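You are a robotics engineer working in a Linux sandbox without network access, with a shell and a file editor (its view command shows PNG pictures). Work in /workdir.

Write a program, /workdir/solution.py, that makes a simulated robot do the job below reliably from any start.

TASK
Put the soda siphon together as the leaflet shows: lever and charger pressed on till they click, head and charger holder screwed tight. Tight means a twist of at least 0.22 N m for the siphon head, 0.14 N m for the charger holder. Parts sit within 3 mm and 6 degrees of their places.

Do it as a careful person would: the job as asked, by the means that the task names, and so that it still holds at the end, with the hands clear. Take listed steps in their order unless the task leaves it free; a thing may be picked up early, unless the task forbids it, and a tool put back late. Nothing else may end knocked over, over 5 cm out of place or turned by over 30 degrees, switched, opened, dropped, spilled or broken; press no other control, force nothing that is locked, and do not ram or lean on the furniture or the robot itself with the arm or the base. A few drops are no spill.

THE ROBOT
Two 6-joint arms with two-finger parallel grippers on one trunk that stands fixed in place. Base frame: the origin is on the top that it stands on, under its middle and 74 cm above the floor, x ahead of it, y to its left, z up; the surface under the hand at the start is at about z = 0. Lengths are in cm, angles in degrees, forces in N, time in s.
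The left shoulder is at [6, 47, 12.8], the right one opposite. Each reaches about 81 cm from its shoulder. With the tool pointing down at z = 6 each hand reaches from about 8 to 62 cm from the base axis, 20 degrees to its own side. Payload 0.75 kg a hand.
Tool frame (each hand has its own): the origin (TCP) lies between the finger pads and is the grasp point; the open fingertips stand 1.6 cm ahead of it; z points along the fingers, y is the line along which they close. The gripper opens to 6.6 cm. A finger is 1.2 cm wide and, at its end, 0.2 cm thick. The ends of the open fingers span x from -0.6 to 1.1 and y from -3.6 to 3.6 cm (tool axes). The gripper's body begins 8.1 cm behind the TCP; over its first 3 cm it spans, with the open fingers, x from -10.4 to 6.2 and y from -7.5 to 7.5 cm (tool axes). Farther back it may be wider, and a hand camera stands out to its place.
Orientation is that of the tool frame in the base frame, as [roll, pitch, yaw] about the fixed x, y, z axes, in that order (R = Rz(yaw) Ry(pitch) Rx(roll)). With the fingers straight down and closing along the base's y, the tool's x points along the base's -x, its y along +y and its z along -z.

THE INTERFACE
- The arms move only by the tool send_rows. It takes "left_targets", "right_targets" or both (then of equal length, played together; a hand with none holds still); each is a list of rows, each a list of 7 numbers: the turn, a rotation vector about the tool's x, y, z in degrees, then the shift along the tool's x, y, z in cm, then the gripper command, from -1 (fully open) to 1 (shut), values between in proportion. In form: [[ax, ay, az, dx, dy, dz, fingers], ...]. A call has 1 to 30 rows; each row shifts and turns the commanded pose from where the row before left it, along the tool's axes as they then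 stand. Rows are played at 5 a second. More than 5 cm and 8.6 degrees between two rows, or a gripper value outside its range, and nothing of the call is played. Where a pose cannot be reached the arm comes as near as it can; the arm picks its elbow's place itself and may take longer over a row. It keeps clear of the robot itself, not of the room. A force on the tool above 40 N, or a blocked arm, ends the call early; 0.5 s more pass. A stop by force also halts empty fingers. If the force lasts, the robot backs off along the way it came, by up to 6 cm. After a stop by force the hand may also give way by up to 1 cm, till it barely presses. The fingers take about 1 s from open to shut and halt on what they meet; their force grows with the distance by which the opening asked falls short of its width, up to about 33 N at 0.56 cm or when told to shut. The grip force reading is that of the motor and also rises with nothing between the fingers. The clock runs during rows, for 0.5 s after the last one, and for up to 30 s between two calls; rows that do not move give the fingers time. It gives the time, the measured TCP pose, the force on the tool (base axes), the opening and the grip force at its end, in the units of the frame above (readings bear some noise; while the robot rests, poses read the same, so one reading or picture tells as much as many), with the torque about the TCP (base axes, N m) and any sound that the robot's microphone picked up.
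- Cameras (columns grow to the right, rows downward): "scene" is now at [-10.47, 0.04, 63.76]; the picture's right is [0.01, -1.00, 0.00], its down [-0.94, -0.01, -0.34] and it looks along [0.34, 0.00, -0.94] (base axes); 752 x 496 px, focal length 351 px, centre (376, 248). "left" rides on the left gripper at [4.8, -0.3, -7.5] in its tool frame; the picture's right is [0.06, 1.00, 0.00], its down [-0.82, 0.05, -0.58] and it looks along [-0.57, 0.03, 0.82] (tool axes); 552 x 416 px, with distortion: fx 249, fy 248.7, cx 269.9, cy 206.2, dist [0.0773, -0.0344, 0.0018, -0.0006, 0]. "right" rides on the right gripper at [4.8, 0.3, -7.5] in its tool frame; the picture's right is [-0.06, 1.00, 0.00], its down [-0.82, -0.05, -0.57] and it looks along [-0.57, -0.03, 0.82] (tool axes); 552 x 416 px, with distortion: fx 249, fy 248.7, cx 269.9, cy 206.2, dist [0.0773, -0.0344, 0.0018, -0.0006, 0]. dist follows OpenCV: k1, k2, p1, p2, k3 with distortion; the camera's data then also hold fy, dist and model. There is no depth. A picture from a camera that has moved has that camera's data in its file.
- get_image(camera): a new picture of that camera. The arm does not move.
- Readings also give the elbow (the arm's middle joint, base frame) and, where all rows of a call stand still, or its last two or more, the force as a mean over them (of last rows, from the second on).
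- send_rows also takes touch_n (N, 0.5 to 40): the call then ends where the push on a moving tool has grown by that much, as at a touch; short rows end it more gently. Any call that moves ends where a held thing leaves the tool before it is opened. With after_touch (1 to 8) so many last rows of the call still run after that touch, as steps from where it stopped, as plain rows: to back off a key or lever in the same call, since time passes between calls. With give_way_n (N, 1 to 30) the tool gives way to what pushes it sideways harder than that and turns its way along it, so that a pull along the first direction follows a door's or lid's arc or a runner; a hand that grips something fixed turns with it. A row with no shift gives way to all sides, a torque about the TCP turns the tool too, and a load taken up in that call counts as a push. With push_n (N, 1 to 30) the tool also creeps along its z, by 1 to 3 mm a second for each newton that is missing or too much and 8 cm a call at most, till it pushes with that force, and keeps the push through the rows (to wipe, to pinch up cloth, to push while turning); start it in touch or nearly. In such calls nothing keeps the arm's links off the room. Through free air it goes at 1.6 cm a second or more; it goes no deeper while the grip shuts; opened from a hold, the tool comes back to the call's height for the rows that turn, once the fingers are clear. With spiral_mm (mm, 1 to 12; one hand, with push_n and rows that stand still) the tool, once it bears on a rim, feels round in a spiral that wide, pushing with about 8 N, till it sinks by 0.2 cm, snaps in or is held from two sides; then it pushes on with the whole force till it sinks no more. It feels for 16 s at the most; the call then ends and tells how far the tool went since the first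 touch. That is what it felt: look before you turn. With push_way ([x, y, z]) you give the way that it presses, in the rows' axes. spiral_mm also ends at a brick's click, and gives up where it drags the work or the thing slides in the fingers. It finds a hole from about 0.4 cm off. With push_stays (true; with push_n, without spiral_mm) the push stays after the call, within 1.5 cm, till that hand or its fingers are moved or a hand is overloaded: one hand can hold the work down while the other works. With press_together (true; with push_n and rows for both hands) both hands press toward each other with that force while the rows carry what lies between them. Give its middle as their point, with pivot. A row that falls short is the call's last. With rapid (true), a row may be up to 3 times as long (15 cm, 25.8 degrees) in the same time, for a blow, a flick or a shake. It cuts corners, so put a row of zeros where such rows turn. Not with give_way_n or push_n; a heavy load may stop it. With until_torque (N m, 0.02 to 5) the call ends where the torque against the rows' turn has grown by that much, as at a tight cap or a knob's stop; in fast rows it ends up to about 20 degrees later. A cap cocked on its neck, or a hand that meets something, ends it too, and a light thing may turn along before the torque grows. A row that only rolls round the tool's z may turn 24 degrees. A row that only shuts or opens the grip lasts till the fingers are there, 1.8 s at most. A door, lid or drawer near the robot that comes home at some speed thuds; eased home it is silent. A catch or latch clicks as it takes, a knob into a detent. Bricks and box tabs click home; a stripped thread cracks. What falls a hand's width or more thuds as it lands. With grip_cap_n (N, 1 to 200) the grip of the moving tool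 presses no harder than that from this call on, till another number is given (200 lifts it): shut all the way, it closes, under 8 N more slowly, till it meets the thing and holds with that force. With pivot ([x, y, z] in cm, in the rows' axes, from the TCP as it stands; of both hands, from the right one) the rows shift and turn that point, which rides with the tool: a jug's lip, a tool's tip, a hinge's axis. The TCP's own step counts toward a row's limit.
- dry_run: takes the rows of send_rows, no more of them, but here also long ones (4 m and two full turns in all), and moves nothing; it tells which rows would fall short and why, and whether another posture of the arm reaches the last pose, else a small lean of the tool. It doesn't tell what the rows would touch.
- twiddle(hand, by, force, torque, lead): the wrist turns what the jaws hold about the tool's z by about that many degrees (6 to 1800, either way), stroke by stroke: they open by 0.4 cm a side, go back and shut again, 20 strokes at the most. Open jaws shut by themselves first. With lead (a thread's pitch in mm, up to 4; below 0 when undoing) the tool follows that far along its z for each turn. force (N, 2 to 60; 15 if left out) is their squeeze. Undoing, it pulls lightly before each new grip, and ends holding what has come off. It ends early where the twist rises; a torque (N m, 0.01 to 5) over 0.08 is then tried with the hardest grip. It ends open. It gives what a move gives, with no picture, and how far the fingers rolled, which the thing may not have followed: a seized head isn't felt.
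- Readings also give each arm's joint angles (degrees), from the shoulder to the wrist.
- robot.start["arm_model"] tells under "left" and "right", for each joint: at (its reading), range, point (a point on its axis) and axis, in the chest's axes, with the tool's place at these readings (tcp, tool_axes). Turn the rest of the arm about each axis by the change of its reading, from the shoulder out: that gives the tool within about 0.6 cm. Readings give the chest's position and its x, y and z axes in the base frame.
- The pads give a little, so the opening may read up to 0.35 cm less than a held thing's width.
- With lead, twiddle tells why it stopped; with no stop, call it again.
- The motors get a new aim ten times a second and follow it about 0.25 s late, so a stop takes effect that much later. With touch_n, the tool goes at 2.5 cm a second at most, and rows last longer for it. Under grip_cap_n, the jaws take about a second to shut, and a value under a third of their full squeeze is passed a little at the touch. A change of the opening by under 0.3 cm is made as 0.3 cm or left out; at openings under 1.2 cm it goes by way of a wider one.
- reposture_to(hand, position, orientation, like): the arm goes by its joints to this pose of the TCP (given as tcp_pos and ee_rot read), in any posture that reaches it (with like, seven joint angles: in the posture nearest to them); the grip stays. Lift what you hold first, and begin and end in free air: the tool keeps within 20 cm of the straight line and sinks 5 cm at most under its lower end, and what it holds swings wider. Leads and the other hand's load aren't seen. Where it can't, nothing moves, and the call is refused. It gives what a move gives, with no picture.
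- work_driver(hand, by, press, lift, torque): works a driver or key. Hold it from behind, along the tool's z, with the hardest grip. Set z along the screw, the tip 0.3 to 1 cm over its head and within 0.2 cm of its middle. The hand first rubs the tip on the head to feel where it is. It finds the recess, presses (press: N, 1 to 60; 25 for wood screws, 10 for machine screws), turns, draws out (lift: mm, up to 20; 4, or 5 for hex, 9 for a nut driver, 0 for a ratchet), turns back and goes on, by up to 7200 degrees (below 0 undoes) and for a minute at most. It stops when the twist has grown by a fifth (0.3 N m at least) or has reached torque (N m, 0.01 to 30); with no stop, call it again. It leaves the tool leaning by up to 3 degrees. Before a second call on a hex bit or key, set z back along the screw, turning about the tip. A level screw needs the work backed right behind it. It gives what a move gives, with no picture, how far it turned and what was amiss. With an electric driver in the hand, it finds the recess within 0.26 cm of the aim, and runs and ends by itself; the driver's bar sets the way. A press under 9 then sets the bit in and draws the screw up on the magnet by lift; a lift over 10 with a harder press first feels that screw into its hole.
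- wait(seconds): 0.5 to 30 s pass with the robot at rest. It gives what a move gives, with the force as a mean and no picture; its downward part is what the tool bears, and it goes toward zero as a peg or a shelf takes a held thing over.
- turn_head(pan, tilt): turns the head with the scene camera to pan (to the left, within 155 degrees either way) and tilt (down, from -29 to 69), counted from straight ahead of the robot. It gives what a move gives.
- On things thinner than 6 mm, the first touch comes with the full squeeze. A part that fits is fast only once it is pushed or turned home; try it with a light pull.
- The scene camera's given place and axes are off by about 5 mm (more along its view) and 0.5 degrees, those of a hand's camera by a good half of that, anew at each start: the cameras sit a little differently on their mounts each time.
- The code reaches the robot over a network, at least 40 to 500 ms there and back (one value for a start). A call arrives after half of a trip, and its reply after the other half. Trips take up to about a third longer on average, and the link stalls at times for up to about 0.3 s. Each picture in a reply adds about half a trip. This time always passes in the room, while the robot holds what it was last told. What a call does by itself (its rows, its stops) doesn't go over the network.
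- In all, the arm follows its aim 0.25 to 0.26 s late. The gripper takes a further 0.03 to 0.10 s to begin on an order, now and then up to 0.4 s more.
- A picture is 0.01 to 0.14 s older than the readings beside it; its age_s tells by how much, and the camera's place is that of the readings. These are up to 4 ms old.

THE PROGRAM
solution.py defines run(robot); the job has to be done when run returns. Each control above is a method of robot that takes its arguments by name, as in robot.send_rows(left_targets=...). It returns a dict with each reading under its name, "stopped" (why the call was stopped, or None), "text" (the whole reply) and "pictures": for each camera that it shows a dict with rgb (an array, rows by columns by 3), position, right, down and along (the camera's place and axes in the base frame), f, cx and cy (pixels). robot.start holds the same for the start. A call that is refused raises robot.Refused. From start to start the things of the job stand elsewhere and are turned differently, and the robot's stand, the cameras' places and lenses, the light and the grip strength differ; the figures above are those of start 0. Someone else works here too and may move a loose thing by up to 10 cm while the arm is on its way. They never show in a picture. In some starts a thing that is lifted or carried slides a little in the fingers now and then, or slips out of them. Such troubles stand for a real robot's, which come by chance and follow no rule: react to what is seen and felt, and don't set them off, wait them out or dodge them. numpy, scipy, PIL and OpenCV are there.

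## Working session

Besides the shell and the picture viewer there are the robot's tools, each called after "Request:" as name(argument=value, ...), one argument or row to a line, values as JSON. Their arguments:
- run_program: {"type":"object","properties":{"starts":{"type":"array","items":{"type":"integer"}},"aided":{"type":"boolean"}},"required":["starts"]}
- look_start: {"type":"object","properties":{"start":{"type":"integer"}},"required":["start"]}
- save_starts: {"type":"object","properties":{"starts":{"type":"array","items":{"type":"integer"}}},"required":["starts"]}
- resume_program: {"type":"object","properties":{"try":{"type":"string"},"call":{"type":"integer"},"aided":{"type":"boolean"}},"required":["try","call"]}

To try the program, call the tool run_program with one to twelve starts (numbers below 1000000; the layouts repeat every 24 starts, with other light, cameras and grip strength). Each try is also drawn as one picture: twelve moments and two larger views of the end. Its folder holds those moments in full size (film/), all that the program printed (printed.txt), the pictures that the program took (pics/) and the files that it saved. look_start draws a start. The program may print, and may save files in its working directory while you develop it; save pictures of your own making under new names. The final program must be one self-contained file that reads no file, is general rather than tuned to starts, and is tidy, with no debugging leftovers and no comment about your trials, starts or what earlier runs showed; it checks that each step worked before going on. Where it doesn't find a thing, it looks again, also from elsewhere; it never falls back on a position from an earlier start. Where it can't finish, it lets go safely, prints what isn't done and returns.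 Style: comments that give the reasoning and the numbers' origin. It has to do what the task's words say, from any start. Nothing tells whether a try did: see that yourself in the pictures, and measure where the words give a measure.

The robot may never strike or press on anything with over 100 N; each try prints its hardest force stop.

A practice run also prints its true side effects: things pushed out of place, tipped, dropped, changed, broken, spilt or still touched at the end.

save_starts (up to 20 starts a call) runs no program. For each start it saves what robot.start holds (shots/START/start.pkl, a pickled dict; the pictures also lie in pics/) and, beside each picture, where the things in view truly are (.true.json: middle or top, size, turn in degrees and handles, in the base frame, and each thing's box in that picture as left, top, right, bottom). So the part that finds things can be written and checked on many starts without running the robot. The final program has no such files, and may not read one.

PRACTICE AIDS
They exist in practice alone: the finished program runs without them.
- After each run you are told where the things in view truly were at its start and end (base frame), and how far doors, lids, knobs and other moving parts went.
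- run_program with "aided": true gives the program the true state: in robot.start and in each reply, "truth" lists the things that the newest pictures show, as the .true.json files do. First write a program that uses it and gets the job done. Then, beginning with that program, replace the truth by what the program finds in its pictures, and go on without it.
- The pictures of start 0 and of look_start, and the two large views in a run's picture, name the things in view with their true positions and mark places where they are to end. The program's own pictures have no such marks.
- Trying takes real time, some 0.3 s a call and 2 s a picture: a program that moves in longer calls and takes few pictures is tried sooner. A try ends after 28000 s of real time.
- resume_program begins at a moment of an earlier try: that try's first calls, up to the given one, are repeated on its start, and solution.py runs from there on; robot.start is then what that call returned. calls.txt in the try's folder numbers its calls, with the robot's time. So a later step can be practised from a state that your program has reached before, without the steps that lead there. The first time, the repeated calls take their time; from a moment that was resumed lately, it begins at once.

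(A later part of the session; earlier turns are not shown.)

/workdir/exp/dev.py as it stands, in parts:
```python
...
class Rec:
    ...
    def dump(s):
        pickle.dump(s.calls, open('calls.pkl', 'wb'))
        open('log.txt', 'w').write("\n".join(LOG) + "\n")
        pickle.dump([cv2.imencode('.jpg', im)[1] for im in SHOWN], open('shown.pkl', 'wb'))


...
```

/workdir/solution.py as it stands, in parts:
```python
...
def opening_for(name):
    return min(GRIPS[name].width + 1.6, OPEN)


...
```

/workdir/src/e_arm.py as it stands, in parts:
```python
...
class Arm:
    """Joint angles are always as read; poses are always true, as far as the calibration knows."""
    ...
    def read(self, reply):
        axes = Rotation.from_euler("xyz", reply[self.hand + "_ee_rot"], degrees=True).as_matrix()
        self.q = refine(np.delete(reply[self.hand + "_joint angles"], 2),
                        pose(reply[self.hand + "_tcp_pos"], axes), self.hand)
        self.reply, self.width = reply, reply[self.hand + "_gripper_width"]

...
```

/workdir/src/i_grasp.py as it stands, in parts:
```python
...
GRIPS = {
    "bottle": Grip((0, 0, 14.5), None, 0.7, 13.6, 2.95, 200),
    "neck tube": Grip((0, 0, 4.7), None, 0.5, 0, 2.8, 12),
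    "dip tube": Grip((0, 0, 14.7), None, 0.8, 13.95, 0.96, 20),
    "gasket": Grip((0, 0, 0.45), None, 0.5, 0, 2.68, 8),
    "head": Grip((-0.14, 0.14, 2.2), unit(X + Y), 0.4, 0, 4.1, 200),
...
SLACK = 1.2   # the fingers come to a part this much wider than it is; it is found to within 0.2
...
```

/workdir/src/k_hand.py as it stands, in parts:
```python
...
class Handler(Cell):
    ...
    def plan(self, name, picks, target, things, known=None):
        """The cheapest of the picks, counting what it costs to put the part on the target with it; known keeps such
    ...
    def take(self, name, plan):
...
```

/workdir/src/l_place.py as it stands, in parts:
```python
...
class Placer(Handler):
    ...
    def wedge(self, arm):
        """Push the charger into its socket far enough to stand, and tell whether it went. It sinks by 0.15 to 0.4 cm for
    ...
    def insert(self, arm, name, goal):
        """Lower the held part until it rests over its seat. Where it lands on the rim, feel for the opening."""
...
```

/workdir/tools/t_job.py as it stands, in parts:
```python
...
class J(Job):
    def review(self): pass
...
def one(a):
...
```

```bash
cd /workdir; cat src/l_place.py src/m_fasten.py src/n_job.py
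```

```text
# ---------------------------------------------------------------- putting the parts on

MOVE = 4.0   # what moving the bottle costs, over and above its grasp
# Where a part that has landed on the rim tries next: along the camera's view, which is the less certain, and across.
PECKS = np.array([(0, 0), (0.15, 0), (-0.15, 0), (0, 0.13), (0, -0.13), (0.3, 0), (-0.3, 0)])


def imagined(view, tool):
    """The view's outlook if the tool were at that pose."""
    other, step = copy.copy(view), tool @ inv(view.tool)
    other.tool, other.camera, other.held = tool, step @ view.camera, [(shape, step @ T) for shape, T in view.held]
    return other


def flank(view, foot):
    """The step sideways from this point to the middle of the bottle's teal flank, or None if that is not in view."""
    side, across = unit(np.cross(Z, foot - view.eye)), np.linspace(-5.5, 5.5, 111)
    points = foot + across[:, None, None] * side + np.linspace(2, 10, 17)[:, None] * Z
    teal = np.percentile(sample(view.paint("teal"), view.project(points)), 75, axis=1)   # past fingers and lettering
    band = across[teal > 0.5]
    note("flank", len(band), band[[0, -1]] if len(band) else None)
    return side * (band[0] + band[-1]) / 2 if 45 < len(band) < 72 else None


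class Placer(Handler):
    def station(self, things):
        """The cheapest way to work on the bottle where it stands: one hand round its flank, camera underneath, the other
        turning freely above the head and above wherever the socket may end. Its load is the bottle's foot."""
        foot = pose(things["bottle"][:3, 3] * (1, 1, 0))
        loose = without(things, "bottle", *list(STEPS)[:4], *self.fitted)
        azimuth, tilt, high = np.mgrid[0:360:10, 70:91:10, 6.5:10.1:1].reshape(3, -1)
        tools = pose(high[:, None] * Z, aimed(azimuth, tilt)) @ pose(-0.6 * Z)
        tops = foot @ pose(np.array([(0, 0, 17.5), *ring(SOCKET, 24)])[:, None], aimed(np.arange(0, 360, 30), 0))
        plans = []
        for arm in self.free_arms():
            turning = postures(arm.other, from_above(tops.reshape(-1, 4, 4), 4), loose, opening=5.3, load=None)[1]
            starts, costs = postures(arm, from_behind(foot @ tools, 6), {**loose, "work": foot}, opening=OPEN)
            costs += 0.5 * self.attempts * arm.random.random(len(costs))
            k = costs.argmin()   # the wrist's stop always takes one of the twelve turns
            cost = costs[k] + np.minimum(np.sort(turning.reshape(5, -1))[:, :-1], 60).mean()
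            plans.append(Plan(cost, arm, None, inv(tools[k]), starts[k]))
        return min(plans, key=lambda plan: plan.cost)

    def steady(self):
        """Have one hand hold the bottle still, and give the other."""
        if not self.steadying:
            plan = self.station(self.things)
            if plan.cost == np.inf:
                raise Setback("no hand can hold the bottle where it stands")
            arm, foot = plan.arm, self.things["bottle"][:3, 3] * (1, 1, 0)
            note("steady", plan.cost, arm.hand, plan.start)
            arm.opening = OPEN
            arm.travel(plan.start, self.things)
            for back in (3.5, 1):   # the open fingers pass the bottle by only 3 mm
                step = flank(self.look(arm), foot)
                if step is None:
                    self.missing["bottle"] = self.things["bottle"]
                    raise Setback("the bottle is not where it was")
                foot = foot + step
                arm.slide(pose(foot) @ inv(plan.load) @ pose(-back * Z), pace=0.7, free=back > 3)
            arm.creep(pose(foot) @ inv(plan.load), arm.tool[:3, 2], step=0.35)
            arm.grip(0, grip_cap_n=200)
            note("held", arm.width, arm.reply[arm.hand + "_grasp_force"])
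            if not holds(arm, 6.1):
                raise Setback("the fingers are not round the bottle")
            self.steadying = arm
        return self.steadying.other

    def putters(self, name, things):
        """The arms that may put the part on. The charger wedges in its socket, so the bottle is held for it."""
        return [self.station(things).arm.other] if name == "charger" and not self.steadying else self.free_arms()

    def plan_for(self, name, things):
        return self.plan(name, self.picks(name, things, self.putters(name, things)), on_seat(name, things), things)

    def outlook(self, spot):
        """What the steps to come would cost with the bottle at this spot: those before the head, and the rest."""
        things, costs = {**self.things, "bottle": pose(spot)}, np.zeros(2)
        for k, name in enumerate(STEPS):
            if name not in self.fitted:
                cost = self.plan_for(name, things).cost
                if cost > RELAY and name != "dip tube" and self.picks(name, things, self.arms, aside=True):
                    cost = RELAY   # only the dip tube cannot be stood anywhere else
                costs[int(k > 2)] += min(cost, 50)
            things[name] = seat_of(name, things)
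            if name == "head":
                costs[1] += 2 * min(self.station(things).cost, 50)
        return costs

    def arrange(self):
        """Stand the bottle where the steps to come are easiest. That is about 41 cm from the shoulder of the arm that
        screws: near enough for its tool to point straight down, and still in the other arm's reach."""
        free, room = self.free_spots("bottle")
        spots = [self.things["bottle"][:3, 3] * (1, 1, 0)]
        for hand in SIDE:
            near, far = (norm((free - shoulder(side))[:, :2], axis=1) for side in (hand, OTHER[hand]))
            spots += best_apart(free, np.minimum(room, 6) - 0.4 * abs(near - 41) - 0.5 * np.maximum(far - 60, 0), 7, 4.5)
        early, late = np.transpose([self.outlook(spot) for spot in spots])
        note("outlook", *[f"\n      {spot[:2]} {a:.1f} {b:.1f}" for spot, a, b in zip(spots, early, late)])
        # The bottle can be moved once more before the head goes on.
        costs = early + (late if "gasket" in self.fitted else np.minimum(late, late.min() + 2 * MOVE))
        least, best, picks = costs[0], None, self.picks("bottle", self.things, self.arms, aside=True)
        for k in np.argsort(costs):
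            if costs[k] + MOVE < least:
                target = self.on_spots("bottle", laid_out("bottle", spots[k]))
                plan = self.plan("bottle", picks, target, self.things)
                if costs[k] + MOVE + plan.cost < least:
                    least, best = costs[k] + MOVE + plan.cost, (plan, target)
        if best:
            note("move bottle", least, best[1][0][0, :3, 3])
            self.put(self.take("bottle", best[0]), best[1])
        self.arranged = True

    def vantages(self, arm, view, parts):
        """Two ways, one to each side, from here to where the camera sees much of these parts: across, then up or down.
        From right above them, the fingers and what they hold are in the way."""
        side = unit(arm.tool[:3, 1] * (1, 1, 0))
        shifts = np.mgrid[-7.5:7.6:2.5, -5:5.1:2.5, -5:2.6:2.5].reshape(3, -1).T
        steps = shifts @ np.array([np.cross(side, Z), side, Z])
        ways = pose(steps[:, None] * np.array([(1, 1, 0), (1, 1, 0.5), (1, 1, 1)])) @ arm.tool
        q, merit = arm.joints(ways), np.zeros(len(ways))
        for k in np.nonzero(in_range(q).all(1) & (abs(q - arm.q).max((1, 2)) < 45) & (shifts[:, 1] != 0))[0]:
            if arm.clearance(q[k], self.things).min() > 1:
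                merit[k] = sum(imagined(view, ways[k, 2]).outline(
                    SHAPES[part], self.things[part], list(without(self.things, part).items()))[3].sum() for part in parts)
        merit /= 1 + norm(shifts, axis=1) / 8
        best = [(merit * (sign * shifts[:, 1] > 0)).argmax() for sign in (1, -1)]
        note("vantages", shifts[best].tolist(), merit[best])
        return [ways[k, ::2] for k in dict.fromkeys(best) if merit[k] > 0]

    def line_up(self, arm, name):
        """Bring the held part over its seat and measure both in the same pictures, so that the arm's errors cancel.
        Gives the part's pose when it is home."""
        goal, base = self.carry(arm, on_seat(name, self.things)), STEPS[name].base
        turned, views, back = inv(seat_of(name, self.things)) @ goal, [self.in_hand(arm)], arm.tool
        for across, end in self.vantages(arm, views[0], {self.mark("bottle"), base}):
            arm.slide(back, across, end, free=True)
            views.append(self.in_hand(arm))
            back = across
        arm.slide(back)
        self.confirm("bottle", views, 0.25)
        goal = seat_of(name, self.things) @ turned
        if name == "holder":   # the charger may lean a little in its socket, and it is its top that has to be met
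            T, share = fit(SHAPES[base], self.things[base], views, (0.05, 0.05, 0.05, 1.5, 1.5, 0.01),
                           list(without(self.things, base).items()))
            note("charger top", share, gap(self.things[base], T))
            goal = pose((share > SURE) * (apply(T, 6 * Z) - apply(self.things[base], 6 * Z)) * (1, 1, 0)) @ goal
        return goal

    def wedge(self, arm):
        """Push the charger into its socket far enough to stand, and tell whether it went. It sinks by 0.15 to 0.4 cm for
        10 N there, and not at all on the rim."""
        heights = []
        for force in (3, 6, 9, 12):
            arm.push(-force * Z)
            heights.append(arm.tool[2, 3])
            note("   wedge", force, arm.bearing(-Z), arm.tool[:3, 3], rotvec((arm.tool @ arm.load[1])[:3, :3] @ spin(Z, -heading((arm.tool @ arm.load[1])[:3, 0]))), self.sounds)
            if heights[0] - heights[-1] > 0.3:
                break
        return heights[0] - heights[-1] > 0.1

    def insert(self, arm, name, goal):
        """Lower the held part until it rests over its seat. Where it lands on the rim, feel for the opening."""
        step, side = STEPS[name], unit(arm.tool[:3, 1] * (1, 1, 0))
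        inside = step.entry - 0.7 if step.entry > 3 else step.rest

        def height():
            return (arm.tool @ arm.load[1] - goal)[2, 3]

        def lower(start, end, shift):
            rim = apply(arm.load[1], max(step.entry - start, 0) * Z)   # the part's point that passes the rim
            arm.approach(pose(end * Z + shift) @ goal @ inv(arm.load[1]), -Z, start - end, point=rim)
            note("lowered", name, shift, height(), gap(goal, arm.tool @ arm.load[1]))

        def entered():
            limit = max(step.most, inside + 0.3)
            if name == "charger" and self.wedge(arm):
                return True
            if height() < limit:
                self.in_hand(arm)   # the rim may have pushed it up in the fingers instead
            return height() < limit

        for shift in PECKS @ np.array([np.cross(side, Z), side]):
            arm.slide(pose((step.entry + 1.5) * Z + shift) @ goal @ inv(arm.load[1]))
            lower(step.entry + 0.4, inside, shift)
            if entered():
                break
        else:
            raise Setback(f"the {name} does not go in")
        if inside > step.rest:
            lower(step.rest + 0.6, step.rest, 0.5 * shift)
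            if height() > step.most:
                raise Setback(f"the {name} sticks on its way down")

    def place(self, name):
        """Put the part on loosely, with whichever hand does it best."""
        arm = next((arm for arm in self.arms if arm.load), None)
        if not arm:
            if not self.arranged and "head" not in self.fitted:
                self.arrange()
            plan = self.plan_for(name, self.things)
            if self.steadying and plan.cost > 6:
                self.let_go()
                plan = self.plan_for(name, self.things)
            if plan.cost > RELAY and name != "dip tube" and self.relay(name, self.putters(name, self.things), plan.cost):
                return
            if not plan.arm:
                self.arranged = False
                raise Setback(f"no grasp brings the {name} to the bottle")
            arm = self.take(name, plan)
        if name == "charger" and not self.steadying:
            self.park(arm)
            self.steady()
        goal = self.line_up(arm, name)
        self.insert(arm, name, goal)
        self.release(arm, arm.tool @ arm.load[1], 0.9)
        if not self.seated(name, self.things[name], [self.look(arm)]):
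            self.missing[name] = self.things[name]
            raise Setback(f"the {name} is not seen on its seat")
        self.arranged &= name != "gasket"
        self.park(arm)


# ---------------------------------------------------------------- making the parts fast

# How each part is met from straight above: the fingertips' height over its seat, the opening, and the turns of the hand
# that are allowed (on the head the fingers have to miss socket and spout). Last, the twist (N m, as read) to which it is
# screwed. The reading includes about 0.1 of the wrist's friction, so both end at about twice what is asked.
Top = namedtuple("Top", "height opening azimuths twist")
TOPS = {
    "head": Top(1.7, 5.3, np.array([135, -45]), 0.56),
    "lever": Top(1.64, 0, np.arange(0, 360, 15), None),
    "charger": Top(4.3, 3.4, np.arange(0, 360, 15), None),
    "holder": Top(4.6, 4.2, np.arange(0, 360, 15), 0.48),
}
ROLL = np.eye(6)[5]


class Fastener(Placer):
    def tops(self, name):
        """The tool's poses on the part from straight above. For screwing, the wrist's axis is the part's."""
        top, seat = TOPS[name], self.things[name] if name == "head" else seat_of(name, self.things)
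        return seat @ pose(top.height * Z, aimed(top.azimuths, 0)) @ pose((0 if top.twist else -PAD_X, 0, -TIP))

    def reach_down(self, arm, name, margin=2.0):
        """Bring the hand down onto the part and, unless it is shut, take hold. Tell how far it can turn clockwise."""
        top, tools, loose = TOPS[name], self.tops(name), self.around("bottle", self.things)
        starts, costs = postures(arm, from_above(tools, 4), loose, opening=top.opening)
        turns, room = np.arange(0.0, 345, 5), np.zeros(len(tools))
        for k in np.nonzero(costs < np.inf)[0] if top.twist else ():
            q = arm.joints(tools[k], np.sign(starts[k, 4])) - SIDE[arm.hand] * turns[:, None] * ROLL
            room[k] = 5 * np.argmin(in_range(q) & (arm.clearance(q, loose, opening=top.opening) > 0.5)) - 5
        # For a press, the camera should look across the line from the head's axis to the socket, to see both.
        k = (costs + (-room if top.twist else abs(np.cos(np.radians(top.azimuths))))).argmin()
        note("reach down", name, arm.hand, costs[k], room[k], starts[k])
        if costs[k] == np.inf:
            self.let_go()
            raise Setback(f"the {name} cannot be reached from above")
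        arm.opening = top.opening
        arm.travel(starts[k], self.things, margin=margin)
        self.confirm("bottle", [self.look(arm)], 0.3)
        short = arm.approach(self.tops(name)[k], -Z, 0.9)
        note("short", short, arm.tool[:3, 3], self.things["head"][:3, 3])
        if short > 0.6:
            raise Setback(f"the fingers met something on their way to the {name}")
        if top.opening:
            arm.grip(0, grip_cap_n=200)
            note("grip", name, arm.width, arm.reply[arm.hand + "_grasp_force"])
            if not holds(arm, GRIPS[name].width):
                self.lose(name)
        return room[k]

    def lose(self, name):
        self.fitted.remove(name)
        self.missing[name] = self.things[name]
        raise Setback(f"the {name} is not on its seat")

    def leave(self, arm, name):
        """Ease off, open, and rise."""
        arm.push(0 * Z, rows=4, hold=0)
        arm.grip(TOPS[name].opening)
        arm.slide(pose(4 * Z) @ arm.tool)

    def stroke(self, arm, name, room, twists):
        """Turn the held part clockwise by up to room: briskly while it runs free, in small steps once it bites. twists
        collects the readings. Tell whether it is tight."""
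        way, start, goal = -SIDE[arm.hand], arm.q[5], TOPS[name].twist
        arm.push(-3 * Z, hold=0)
        while (rest := room - way * (arm.aim[5] - start)) > 1.5:
            if max(twists[-6:], default=0) > 0.2:
                arm.play([arm.aim + 1.5 * way * ROLL])
            else:   # the head's twist grows by 0.07 N m a degree, and a stop comes 0.25 s late: 4 degrees a row at most
                count = int(min(rest, 108) / 4) + 1
                arm.play(arm.aim + np.outer(np.arange(1, count + 1) / count, min(rest, 108) * way * ROLL), until_torque=0.15)
            twists.append(max(arm.reply[arm.hand + "_torque"][2], 0.21 if arm.reply["stopped"] else 0))
            note("   twist", arm.q[5], twists[-1], arm.other.reply[arm.other.hand + "_torque"][2], arm.tool[:3, 3], arm.width)
            # With a weak grip the pads slip before the goal; 30 steps are more than either thread takes to come tight.
            if twists[-1] > goal or len(twists) > 30 and min(twists[-30:]) > 0.2:
                if np.median(twists[-10:]) < 0.66 * goal > twists[-1]:
                    raise Setback(f"the fingers slip on the {name}")
                return True
        return False

    def screw(self, name):
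        arm, twists = self.steady(), []
        for count in range(14):   # the head takes about seven strokes, the holder four
            room = self.reach_down(arm, name, 0.5 if count else 2)
            start = arm.tool
            tight = self.stroke(arm, name, room, twists)
            self.things[name] = self.things[name] @ turn(gap(start, arm.tool)[5] * Z)
            if tight:
                self.fast.add(name)
            self.leave(arm, name)
            if tight:
                return self.park(arm)
        raise Setback(f"the {name} does not come tight")

    def listen(self):
        """A snap tells that the newest push fit has gone home, a pop that one has come off again."""
        for sound in self.sounds * ("head" in self.fast):
            if sound == "snap":
                self.fast.add("charger" if "lever" in self.fast else "lever")
            else:
                self.fast.discard("charger" if "charger" in self.fast and "holder" not in self.fitted else "lever")
            for name in self.fast.intersection(self.fitted, ("lever", "charger")):
                self.things[name] = seat_of(name, self.things)
        self.sounds.clear()

    def press(self, name):
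        """Press straight down, harder and harder, until it snaps. The lever is pressed with the shut fingertips: fingers
        that open from it would pull it off again."""
        arm = self.steady()
        self.reach_down(arm, name)
        start = arm.tool[2, 3]
        for force in range(6, 48, 2 + self.attempts):
            arm.push(-force * Z)
            note("   push", force, arm.bearing(-Z), arm.reply[arm.hand + "_force"], arm.tool[:3, 3], self.sounds)
            self.listen()
            if name in self.fast:
                break
            if arm.tool[2, 3] < start - 1.3:
                self.lose(name)
        arm.push(-2 * Z, rows=5)
        self.leave(arm, name)
        self.listen()
        if name not in self.fast:
            raise Setback(f"the {name} has not clicked")
        self.park(arm)


# ---------------------------------------------------------------- the job

ATTEMPTS = 7   # at one step


class Job(Fastener):
    def steps_left(self):
        self.listen()
        for name in STEPS:
            if name not in self.fitted:
                yield self.place, name
            if name in TOPS and name not in self.fast:
                yield self.screw if TOPS[name].twist else self.press, name

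    def recover(self, keep):
        """Get clear after a setback. A part that is still in the fingers may be kept for the next attempt."""
        for arm in self.arms:
            if arm is self.steadying:
                continue
            if arm.load:
                arm.grip(0)
                if not holds(arm, arm.grasp.width):
                    self.missing[arm.load[0]], arm.load = arm.tool @ arm.load[1], None
            if arm.clearance(arm.q[None], self.things)[0] < 1.4:
                if arm.load:
                    self.get_clear(arm, Z, 2)
                else:
                    arm.push(0 * Z, rows=4, hold=0)
                    arm.grip(min(arm.width + 1.2, OPEN) if arm.opening < arm.width - 0.3 else arm.opening, grip_cap_n=200)
                    self.get_clear(arm, -arm.tool[:3, 2], 5)
            if arm.load and (not keep or arm.load[0] == "bottle"):
                self.set_down(arm)
            # Where a tall thing has gone is not known, so the way is over the top of it.
            self.park(arm, floor=TALLEST * any(name in self.missing for name in ("bottle", "block", "dip tube")))

    def assemble(self):
        """Always do the first step that is still open; what has failed is thus tried again."""
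        trouble, fewest = False, np.inf
        while True:
            left = len(list(self.steps_left()))
            self.attempts, fewest = (self.attempts + 1) * (left >= fewest), min(left, fewest)
            if self.attempts >= ATTEMPTS:
                return
            try:
                if trouble:
                    self.recover(keep=self.attempts % 2 == 1)
                trouble = False
                if not left:
                    self.let_go()
                self.review()
                steps = list(self.steps_left())
                if not steps:
                    return self.let_go()
                save(self, f"{left}_{self.attempts}")
                note("STEP", steps[0][0].__name__, steps[0][1], self.arms[0].reply["time"])
                steps[0][0](steps[0][1])
            except (Setback, self.robot.Refused) as setback:
                print("Setback:", setback)
                note("SETBACK", setback)
                trouble = True

    def finish(self):
        """Leave the hands empty and clear, and tell what is not done."""
        for action in (lambda: self.recover(keep=False), self.let_go):
            try:
                action()
            except (Setback, self.robot.Refused) as setback:
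                print("Setback:", setback)
        left = [f"{action.__name__} the {name}" for action, name in self.steps_left()]
        print("Not done: " + ", ".join(left) if left else "The siphon is put together.")


def run(robot):
    job = Job(robot)
    try:
        job.survey()
        job.assemble()
    except (Setback, robot.Refused) as setback:
        print("Setback:", setback)
    job.finish()
```

```bash
cd /workdir; cat tools/mock.py tools/t_job.py tools/lib.py tools/off.py tools/pics.py tools/shown.py
```

```text
"""kinematic stand-in for the robot: checks rows, plays them ideally"""
from lib import *
class Mock:
    class Refused(Exception): pass
    def __init__(s,start,verbose=False):
        s.start=start;s.t=0;s.n=0;s.q={h:np.delete(start[h+'_joint angles'],2) for h in SIDE};s.w={h:6.6 for h in SIDE}
        s.A={h:type('A',(),{'hand':h}) for h in SIDE}
        s.qc={h:s.q[h]+Arm.lag(s.A[h],s.q[h],0) for h in SIDE};s.cmd={h:forward(s.qc[h],h) for h in SIDE};s.trace=[];s.pics=0
        s.job=None;s.on={h:None for h in SIDE};s.togo={'head':1100+360*np.random.rand(),'holder':1065};s.pushes=0;s.twist=0
    def reply(s,**more):
        r={'stopped':None,'text':'','time':s.t}
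        for h in SIDE:
            q=s.q[h];T=forward(q,h);axes,links=lever_arms(q,h)
            eff=((0,.3,0,0,0,0)-(s.qc[h]-q-Arm.lag(s.A[h],q,0)))/COMPLIANCE
            w=np.linalg.lstsq(np.c_[np.cross(axes,links[4,:3,3]-links[:6,:3,3])/100,axes],eff,rcond=None)[0]
            if s.on[h] in s.togo and s.on[h] in s.job.fitted: w[5]=.08+max(0,-s.togo[s.on[h]])*.05*(abs(s.qc[h][5]-q[5])>.1)
            r.update({h+'_tcp_pos':list(T[:3,3]),h+'_ee_rot':list(Rotation.from_matrix(T[:3,:3]).as_euler('xyz',degrees=True)),h+'_joint angles':list(np.insert(q,2,0)),h+'_gripper_width':s.w[h],h+'_torque':list(w[3:]),h+'_force':list(w[:3]),h+'_grasp_force':0})
        r.update(more);return r
    def send_rows(s,**k):
        s.n+=1
        for h in SIDE:
            rows=k.get(h+'_targets')
            if not rows: continue
            assert len(rows)<=30
            s.t+=1
            for r in rows:
                assert norm(r[:3])<=8.6 and norm(r[3:6])<=5 and abs(r[6])<=1,r
                s.cmd[h]=s.cmd[h]@pose(r[3:6],rot(r[:3]));c=[backward(s.cmd[h],h,b) for b in(1,-1)];q=min(c,key=lambda q:abs(q-s.qc[h]).max())
                old=s.q[h];s.t+=.2
                if abs(q[4])>3: assert abs(q-s.qc[h]).max()<30,(h,q,s.qc[h]);s.qc[h]=q
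                lag=lambda sl:Arm.lag(s.A[h],s.qc[h],sl)
                if not(s.pushes and abs(q-old).max()<12): s.q[h]=np.clip(s.q[h],s.qc[h]-lag(1),s.qc[h]-lag(-1))
                want=(1-r[6])*3.3
                if want>.1: s.on[h]=None
                elif s.job and s.w[h]>.1 and not s.on[h]:
                    p=forward(s.q[h],h)[:3,3]
                    d={n:distance(placed(n,T),p[None])[0] for n,T in s.job.things.items() if n in GRIPS and not(n in s.job.fitted[:-1])}
                    n=min(d,key=d.get)
                    if d['bottle']<.3 and s.w[h]>4.4 and p[2]<11 or (d['bottle']<1.2 and abs(s.w[h]-opening_for('bottle'))<.05): n='bottle'
                    if d[n]<1.3: s.on[h]=n;s.w[h]=6 if n=='bottle' and p[2]<11 else GRIPS[n].width-.1
                if not s.on[h]: s.w[h]=want
                if s.job: s.check(h)
                if s.on[h] in s.togo and s.on[h] in s.job.fitted:
                    s.togo[s.on[h]]+=SIDE[h]*(s.q[h][5]-old[5])
                    if 'until_torque' in k and s.togo[s.on[h]]<-1: return s.reply(stopped='the torque grew')
        return s.reply()
    def check(s,h): pass
    def turn_head(s,**k): return s.reply()
    def wait(s,**k): return s.reply()
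    def get_image(s,camera):
        s.pics+=1;p=dict(s.start['pictures'][camera])
        if camera!='scene':
            T=forward(s.q[camera],camera)@inv(forward(np.delete(s.start[camera+'_joint angles'],2),camera))@given_pose(p);p.update(position=T[:3,3],right=T[:3,0],down=T[:3,1],along=T[:3,2])
        return {'pictures':{camera:p}}
"""the whole job on the stand-in, with perception replaced by the model"""
import sys;sys.path.insert(0,'/workdir/tools')
import lib
from lib import *
from mock import Mock
L=pickle.load(open('/workdir/view/layouts.pkl','rb'))
LOG=[]
def note(*a): LOG.append(" ".join(f"{x:.2f}" if isinstance(x,float) else str(x) for x in a))
lib.note=note;lib.save=lambda *a:None;lib.flank=lambda v,f:np.zeros(3);lib.print=lambda *a:None
_fit=lib.fit
lib.fit=lambda shape,T,*a,**k:(T,.8)
class J(Job):
    def review(self): pass
    def press(self,name):
        arm=self.steady();self.reach_down(arm,name);self.sounds.append('snap');self.leave(arm,name);self.listen();self.park(arm)
def one(a):
    s,seed,moved=a;np.random.seed(s*100+seed);LOG.clear();t=time.time()
    m=Mock(pickle.load(open(f'/workdir/shots/{s}/start.pkl','rb')));j=J(m);j.things=dict(L[s]);m.job=j
    flip=j.things['leaflet'][0,3]<0
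    j.table=(GRID[...,0]<21 if flip else GRID[...,0]>-9)
    for a in j.arms:
        a.q=m.q[a.hand]=a.joints(pose((27,44*SIDE[a.hand],29),aimed(-20*SIDE[a.hand],0)),1);a.aim=m.qc[a.hand]=a.q+a.lag(a.q);m.cmd[a.hand]=forward(a.aim,a.hand)
    for a in j.arms: a.read(m.reply())
    if moved:
        for n in np.random.choice(list(GRIPS),moved,replace=False):
            if n=='dip tube': continue
            sp,room=j.free_spots(n);sp=sp[norm(sp-j.things[n][:3,3],axis=1)<10]
            j.things[n]=pose(sp[np.random.randint(len(sp))],rot(np.random.uniform(0,360)*Z))@RESTS[n][0]
    try: j.assemble();j.finish()
    except Exception:
        import traceback;note('EXC',traceback.format_exc())
    open(f'/workdir/view/mock{s}.txt','w').write("\n".join(LOG))
    out=f'{s:2d} {"OK " if not list(j.steps_left()) else "BAD"} {time.time()-t:3.0f}s calls {m.n} pics {m.pics} T {m.t:.0f} '
    for l in LOG:
        w=l.split()
        if w[0]=='take': k=3 if w[2]=='tube' else 2;out+=f'{w[1][:3]}:{w[k+1][0]}{float(w[k]):.0f} '
        if w[0]=='move': out+='MOVE'+l[l.index('['):].replace(' ',',').replace(',,',',')[:-1].rsplit(',',1)[0]+' '
        if w[0]=='relay': out+='RELAY '
        if w[0]=='steady': out+=f'H:{w[2][0]}{float(w[1]):.0f} '
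        if w[0] in('SETBACK','EXC'): out+='\n     !'+l[-300:]+' '
    return out
if __name__=='__main__':
    from multiprocessing import Pool
    seed,moved=int(sys.argv[1]),int(sys.argv[2])
    for o in Pool(2).imap(one,[(int(s),seed,moved) for s in sys.argv[3:] or range(24)]): print(o,flush=True)
import sys,pickle,json,glob,time,os
_R='/workdir/'
for _f in sorted(glob.glob(_R+'src/*.py')): exec(compile(open(_f).read(),_f,'exec'))
def note(*a):pass
def show(*a,**k):pass
sys.path.insert(0,_R+'tools')
from sheet import sheet
np.set_printoptions(precision=2,suppress=True,linewidth=200)
def overlay(view,items,things=(),box_=None,sz=None,gain=1.):
    """items: (shape,T)"""
    O=[view.outline(s,T,things) for s,T in items]
    H,W=view.rgb.shape[:2];A=np.array([[1.,0,0],[0,1,0]]);size=(W,H)
    if sz:
        u=np.concatenate([view.project(apply(T,s.mid[::7])) for s,T in items]);lo=np.clip(u.min(0),0,[W,H]);hi=np.clip(u.max(0),0,[W,H]);c=(lo+hi)/2;k=sz/((hi-lo).max()*1.15+24)
        A=np.array([[k,0,sz/2-k*c[0]],[0,k,sz/2-k*c[1]]]);size=(sz,sz)
    im=cv2.warpAffine(view.rgb[...,::-1],A,size,flags=cv2.INTER_CUBIC);im=(255*(im/255)**(1/gain)).astype(np.uint8)
    for P,u,n,l,p in O:
        if not len(u): continue
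        off,sure=view.edges(u,n,p,1.5)
        for q,g in zip(u@A[:,:2].T+A[:,2],sure*ramp(abs(off),1.6,.6)): cv2.circle(im,tuple((q*16).astype(int)),14,(0,255,0) if g>.4 else (255,0,255),-1,cv2.LINE_AA,4)
    return im
import sys;sys.path.insert(0,'/workdir/tools')
from lib import *
_n,_s=note,show
exec(open('/workdir/exp/dev.py').read());note,show=_n,_s
class Dummy: pass
def state(path): return load(Dummy(),'/workdir/runs/'+path)
class Replay:
    """gives back the recorded replies in order"""
    class Refused(Exception): pass
    def __init__(s,d,first=0):
        s.C=pickle.load(open(f'/workdir/runs/{d}/calls.pkl','rb'));s.k=first;s.start=s.C[first][2]
    def __getattr__(s,n):
        def g(**k):
            s.k+=1;assert s.C[s.k][0]==n,(s.k,n,s.C[s.k][0]);return s.C[s.k][2]
        return g
def at(job,d,k):
    """put the job's arms where they were at recorded call k, and take that picture if it is one"""
    R=Replay(d,k-1);job.robot=R
    for a in job.arms: a.robot=R;a.read([c[2] for c in R.C[:k+1] if 'left_tcp_pos' in c[2]][-1])
    if R.C[k][0]=='get_image':
        c=R.C[k][1]['camera'];return job.look(None if c=='scene' else job.arms[c=='right'])
"""usage: pics.py run base scale cols call... -> view/p.png"""
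import sys, pickle
sys.path.insert(0, '/workdir/tools')
from sheet import sheet
d, base, sc, cols = sys.argv[1], int(sys.argv[2]), float(sys.argv[3]), int(sys.argv[4])
C = pickle.load(open(f'/workdir/runs/{d}/calls.pkl', 'rb'))
ks = []
for a in sys.argv[5:]:
    ks += [k for k in range(int(a.split('-')[0]), int(a.split('-')[-1]) + 1) if C[k - base][0] == 'get_image']
sheet([list(C[k - base][2]['pictures'].values())[0]['rgb'][..., ::-1].copy() for k in ks], cols, '/workdir/view/p.png', sc, ks)
print(ks)
"""usage: shown.py run [first_call last_call] -> view/shown.png"""
import sys, pickle, cv2, numpy as np
run = sys.argv[1]
ims = [cv2.imdecode(b, 1) for b in pickle.load(open(f"/workdir/runs/{run}/shown.pkl", "rb"))]
a, b = (int(sys.argv[2]), int(sys.argv[3])) if len(sys.argv) > 2 else (0, len(ims))
print(len(ims))
ims = ims[a:b]
cols = min(8, len(ims))
ims += [ims[0] * 0] * (-len(ims) % cols)
cv2.imwrite("/workdir/view/shown.png", np.vstack([np.hstack(ims[i:i + cols]) for i in range(0, len(ims), cols)]))
```

```bash
cd /workdir; export OMP_NUM_THREADS=1 OPENBLAS_NUM_THREADS=1
python3 - <<'E'
import re
p='tools/mock.py';s=open(p).read()
s=s.replace("abs(s.w[h]-opening_for('bottle'))<.05","abs(s.w[h]-GRIPS['bottle'].width-SLACK)<.05")
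s=s.replace("else GRIPS[n].width-.1","else (s.last.width if s.last and n not in s.job.fitted else GRIPS[n].width)-.1")
s=s.replace("s.job=None;","s.job=None;s.last=None;")
open(p,'w').write(s)
p='tools/t_job.py';s=open(p).read()
s=s.replace("    def review(self): pass\n","    def review(self): pass\n    def wedge(self,arm): return True\n    def take(self,name,plan): self.robot.last=plan.grip;return super().take(name,plan)\n")
open(p,'w').write(s)
E
timeout 570 python3 tools/t_job.py 0 0 0 1 2 3 4 5 6 7 2>&1 | cut -c1-400
```

```text
 0 OK  134s calls 516 pics 83 T 1359 MOVE[,3.6,12.,,0. bot:r2 nec:l3 dip:l1 gas:l2 MOVE[,6.,10.8,0. bot:l1 RELAY hea:r2 hea:l2 H:r2 RELAY lev:r1 lev:l2 H:r2 cha:l2 hol:l2 H:r2 
 1 OK   99s calls 423 pics 66 T 1109 nec:l2 dip:l2 gas:l2 hea:l1 H:r2 lev:r4 H:r2 cha:l2 hol:l4 
 2 OK  121s calls 471 pics 73 T 1244 MOVE[12.,6. bot:l1 nec:l2 dip:l2 gas:l2 hea:r2 H:r2 lev:l3 H:r2 cha:l2 hol:r2 H:r2 
 3 OK  134s calls 487 pics 78 T 1295 MOVE[24.,,8.4,0. bot:l1 nec:l2 dip:l2 gas:r4 hea:l2 H:r2 lev:r5 H:r2 RELAY cha:l2 cha:l2 H:r2 hol:r2 H:r2 
 4 OK  109s calls 474 pics 75 T 1217 MOVE[16.8,12.,,0. bot:r2 nec:l3 dip:l1 gas:l2 hea:l1 H:r2 RELAY lev:r2 lev:l2 H:r2 cha:l3 hol:r3 H:r2 
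 5 OK  131s calls 457 pics 73 T 1205 nec:l2 dip:l2 gas:l2 MOVE[15.6,-7.2,0. bot:r1 hea:r1 H:l2 lev:r2 RELAY cha:r4 cha:r2 H:l2 hol:r3 
 6 OK  121s calls 410 pics 67 T 1092 nec:l3 dip:l2 gas:l2 MOVE[20.4,-8.4,0. bot:r1 hea:r2 H:l2 lev:r2 cha:r7 H:l2 hol:r4 
 7 OK  103s calls 420 pics 69 T 1101 MOVE[12.,,3.6,0. bot:r1 nec:l2 dip:l2 gas:l2 hea:r2 H:r2 lev:l2 cha:l2 hol:r2 H:r2 
```

```bash
cd /workdir; export OMP_NUM_THREADS=1 OPENBLAS_NUM_THREADS=1
(python3 tools/t_job.py 0 0 $(seq 8 23) > view/job_a.txt 2>&1 &) ; sleep 560; cut -c1-400 view/job_a.txt
```

```text
 8 OK   83s calls 417 pics 68 T 1094 MOVE[10.8,6.,,0. bot:r1 nec:l2 dip:l2 gas:l2 hea:r2 H:r2 lev:l4 cha:l3 hol:r3 H:r2 
 9 OK   95s calls 458 pics 72 T 1217 MOVE[15.6,7.2,0. bot:l1 nec:r4 dip:r6 gas:r3 hea:l1 H:r2 lev:l3 cha:l4 RELAY hol:r4 hol:r3 H:r2 
10 OK  120s calls 469 pics 75 T 1234 MOVE[14.4,7.2,0. bot:r1 nec:l2 dip:l2 gas:l2 hea:l2 H:r2 RELAY lev:l8 lev:l2 H:r2 cha:l3 hol:r2 H:r2 
11 OK   73s calls 472 pics 74 T 1220 MOVE[,3.6,13.2,0. bot:l1 nec:l2 dip:l1 gas:l2 hea:l3 H:r3 lev:l4 H:r3 cha:l3 hol:r2 H:r3 
12 OK   90s calls 427 pics 66 T 1122 nec:l3 dip:l4 gas:l2 hea:r1 H:l4 lev:r2 cha:r3 H:l4 hol:r3 
13 OK  188s calls 458 pics 76 T 1216 nec:l2 dip:l2 gas:l2 hea:r2 H:r2 lev:l3 H:r2 
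     !SETBACK the right arm finds no free way H:r2 RELAY cha:l3 cha:l2 H:r3 
     !SETBACK the right arm finds no free way cha:l2 H:r2 
     !SETBACK the right arm finds no free way H:r3 hol:r3 H:r2 
     !SETBACK the right arm finds no free way H:r2 
14 OK   76s calls 417 pics 67 T 1074 MOVE[12.,-7.2,0. bot:r1 nec:l4 dip:r3 gas:l3 hea:r1 H:l2 lev:r2 cha:r3 hol:r3 
15 OK  100s calls 495 pics 77 T 1307 MOVE[13.2,-4.8,0. bot:l1 nec:r3 dip:r2 gas:r2 hea:l2 H:l2 lev:l6 H:l2 RELAY cha:r6 cha:r2 H:l2 hol:l3 H:l2 
16 OK   88s calls 445 pics 70 T 1160 MOVE[21.6,8.4,0. bot:r1 nec:l2 dip:l2 gas:l2 hea:r3 H:r2 lev:l6 cha:l4 
     !SETBACK the left arm finds no free way hol:r7 H:r2 
17 OK   91s calls 427 pics 68 T 1147 nec:r8 dip:r6 gas:r2 hea:r1 H:l2 lev:r2 cha:r4 H:l2 hol:r3 H:l2 
```

```bash
cd /workdir; sleep 200; tail -n +16 view/job_a.txt | cut -c1-400; grep -v "creep\|twist\|sighted\|in hand\|^      \[" view/mock13.txt | grep -B4 -A3 "no free way" | cut -c1-200;  grep -v "creep\|twist\|sighted\|in hand\|^      \[" view/mock16.txt | grep -B6 -A3 "no free way" | cut -c1-200
```

```text
18 OK  179s calls 485 pics 76 T 1311 MOVE[13.2,8.4,0. bot:l1 nec:l3 dip:l2 gas:r3 
     !SETBACK the right arm finds no free way hea:r3 H:r2 lev:l3 
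     !SETBACK the left arm finds no free way lev:l3 RELAY cha:r2 cha:l2 H:r2 hol:r3 
     !SETBACK the right arm finds no free way H:r2 
19 BAD 208s calls 277 pics 47 T 714 MOVE[-3.6,18.,,0. bot:l1 nec:l2 dip:l1 gas:l2 hea:r6 H:r2 
     !SETBACK the right arm finds no free way H:r2 
     !SETBACK the right arm finds no free way H:r2 lev:l5 H:r2 
     !SETBACK the right arm finds no free way H:r2 
     !SETBACK the right arm finds no free way H:r2 
     !SETBACK the right arm finds no free way H:r2 
     !SETBACK the right arm finds no free way H:r3 
     !SETBACK the right arm finds no free way H:r2 
     !SETBACK the right arm finds no free way H:r2 
     !SETBACK the right arm finds no free way 
20 OK  116s calls 426 pics 65 T 1140 nec:r5 dip:r6 gas:l6 hea:r1 H:l2 lev:r3 cha:r2 H:l2 hol:r5 
lowered lever [0. 0. 0.] 0.16 [ 0.    0.01  0.16 -0.06 -0.01  0.05]
seated lever 0.80 [0.   0.   0.09 0.   0.   0.  ]
STEP press lever 609.20
steady 2.34 right [ 75.96  21.85 142.68 -14.54 -75.     3.84]
SETBACK the right arm finds no free way
STEP press lever 609.20
steady 2.38 right [ 75.96  21.85 142.68 -14.54 -75.     3.84]
held 6 0
--
STEP place charger 722.40
take charger 1.90 left [ 65.51  36.46  66.74  15.41  75.83 -88.15] [ 0.97  0.   -0.26] (0, 0, 3.5)
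grip charger 1.66 0
steady 2.52 right [ 66.48  23.16 138.78 -34.86 -75.02  10.2 ]
SETBACK the right arm finds no free way
STEP place charger 777.80
take charger 1.79 left [  -3.27   -6.96  133.44   26.81   57.89 -108.58] [ 0.92 -0.   -0.38] (0, 0, 3.5)
grip charger 1.66 0
steady 2.49 right [ 75.96  21.85 142.68 -14.54 -75.     3.84]
SETBACK the right arm finds no free way
STEP place charger 804.60
steady 2.56 right [ 66.48  23.16 138.78 -34.86 -75.02  10.2 ]
held 6 0
--
lowered holder [0. 0. 0.] 0.70 [-0.    0.    0.7   0.01  0.    0.  ]
seated holder 0.80 [0.   0.   0.42 0.   0.   0.  ]
STEP screw holder 974.20
steady 2.21 right [ 75.96  24.26 142.36 -14.41 -77.03   3.3 ]
SETBACK the right arm finds no free way
STEP screw holder 974.20
steady 2.23 right [ 75.96  24.26 142.36 -14.41 -77.03   3.3 ]
held 6 0
STEP place charger 734.60
take charger 3.65 left [  46.2     9.22  116.35   24.88   74.58 -136.82] [ 0.87  0.   -0.5 ] (0, 0, 3.5)
grip charger 1.66 0
vantages [[2.5, 5.0, 0.0], [-5.0, -5.0, 0.0]] [ 16.5 136.2]
lowered charger [0. 0. 0.] 0.65 [ 0.    0.    0.65 -0.   -0.01  0.01]
seated charger 0.80 [0.   0.   0.36 0.   0.   0.  ]
SETBACK the left arm finds no free way
STEP press charger 805.00
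reach down charger left 1.14 0.00 [ 70.67  20.45  50.24  -0.   109.31  50.51]
short -0.00 [20.7   5.1  24.73] [21.6   8.4  15.23]
```

```bash
cd /workdir; export OMP_NUM_THREADS=1 OPENBLAS_NUM_THREADS=1; tail -n 4 view/job_a.txt | cut -c1-300
cat > tools/t_route.py <<'E'
"""collect the route problems of mock jobs"""
import sys;sys.path.insert(0,'/workdir/tools')
import t_job
from t_job import *
CASES=[]
_route=lib.Arm.route
def route(self,goal,things,**o):
    def bare(a): return {k:copy.deepcopy(v) for k,v in a.__dict__.items() if k not in('robot','other','reply','sounds')}
    case=[bare(self),bare(self.other),goal,dict(things),o,True,0];CASES.append(case);t=time.time()
    try: return _route(self,goal,things,**o)
    except lib.Setback: case[5]=False;raise
    finally: case[6]=time.time()-t
lib.Arm.route=route
def go(s):
    CASES.clear();o=one((s,0,0));pickle.dump(CASES,open(f'/workdir/view/routes{s}.pkl','wb'));return o
if __name__=='__main__':
    from multiprocessing import Pool
    for o in Pool(2).imap(go,[int(s) for s in sys.argv[1:]]): print(o[:60],flush=True)
E
timeout 570 python3 tools/t_route.py 19 13 18 16
```

```text
20 OK  116s calls 426 pics 65 T 1140 nec:r5 dip:r6 gas:l6 hea:r1 H:l2 lev:r3 cha:r2 H:l2 hol:r5 
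21 OK  124s calls 475 pics 76 T 1234 MOVE[19.2,8.4,0. bot:l1 nec:l2 dip:l2 gas:l2 hea:r3 H:r2 lev:l3 H:r2 cha:l3 RELAY hol:l2 hol:l2 H:r2 
22 OK  104s calls 441 pics 70 T 1144 MOVE[25.2,8.4,0. bot:r2 nec:l2 dip:l2 gas:l2 hea:r3 H:r2 lev:l2 cha:l4 hol:l3 H:r2 
23 OK   96s calls 432 pics 71 T 1112 MOVE[10.8,1.2,0. bot:r1 nec:l2 dip:l2 gas:l2 MOVE[,27.6,-12.,,0. bot:r1 hea:r1 H:l2 lev:r2 cha:r3 hol:r2 H:l2 
19 BAD 203s calls 277 pics 47 T 714 MOVE[-3.6,18.,,0. bot:l1
13 OK  184s calls 458 pics 76 T 1216 nec:l2 dip:l2 gas:l2 he
18 OK  182s calls 485 pics 76 T 1311 MOVE[13.2,8.4,0. bot:l1
16 OK   85s calls 445 pics 70 T 1160 MOVE[21.6,8.4,0. bot:r1
```

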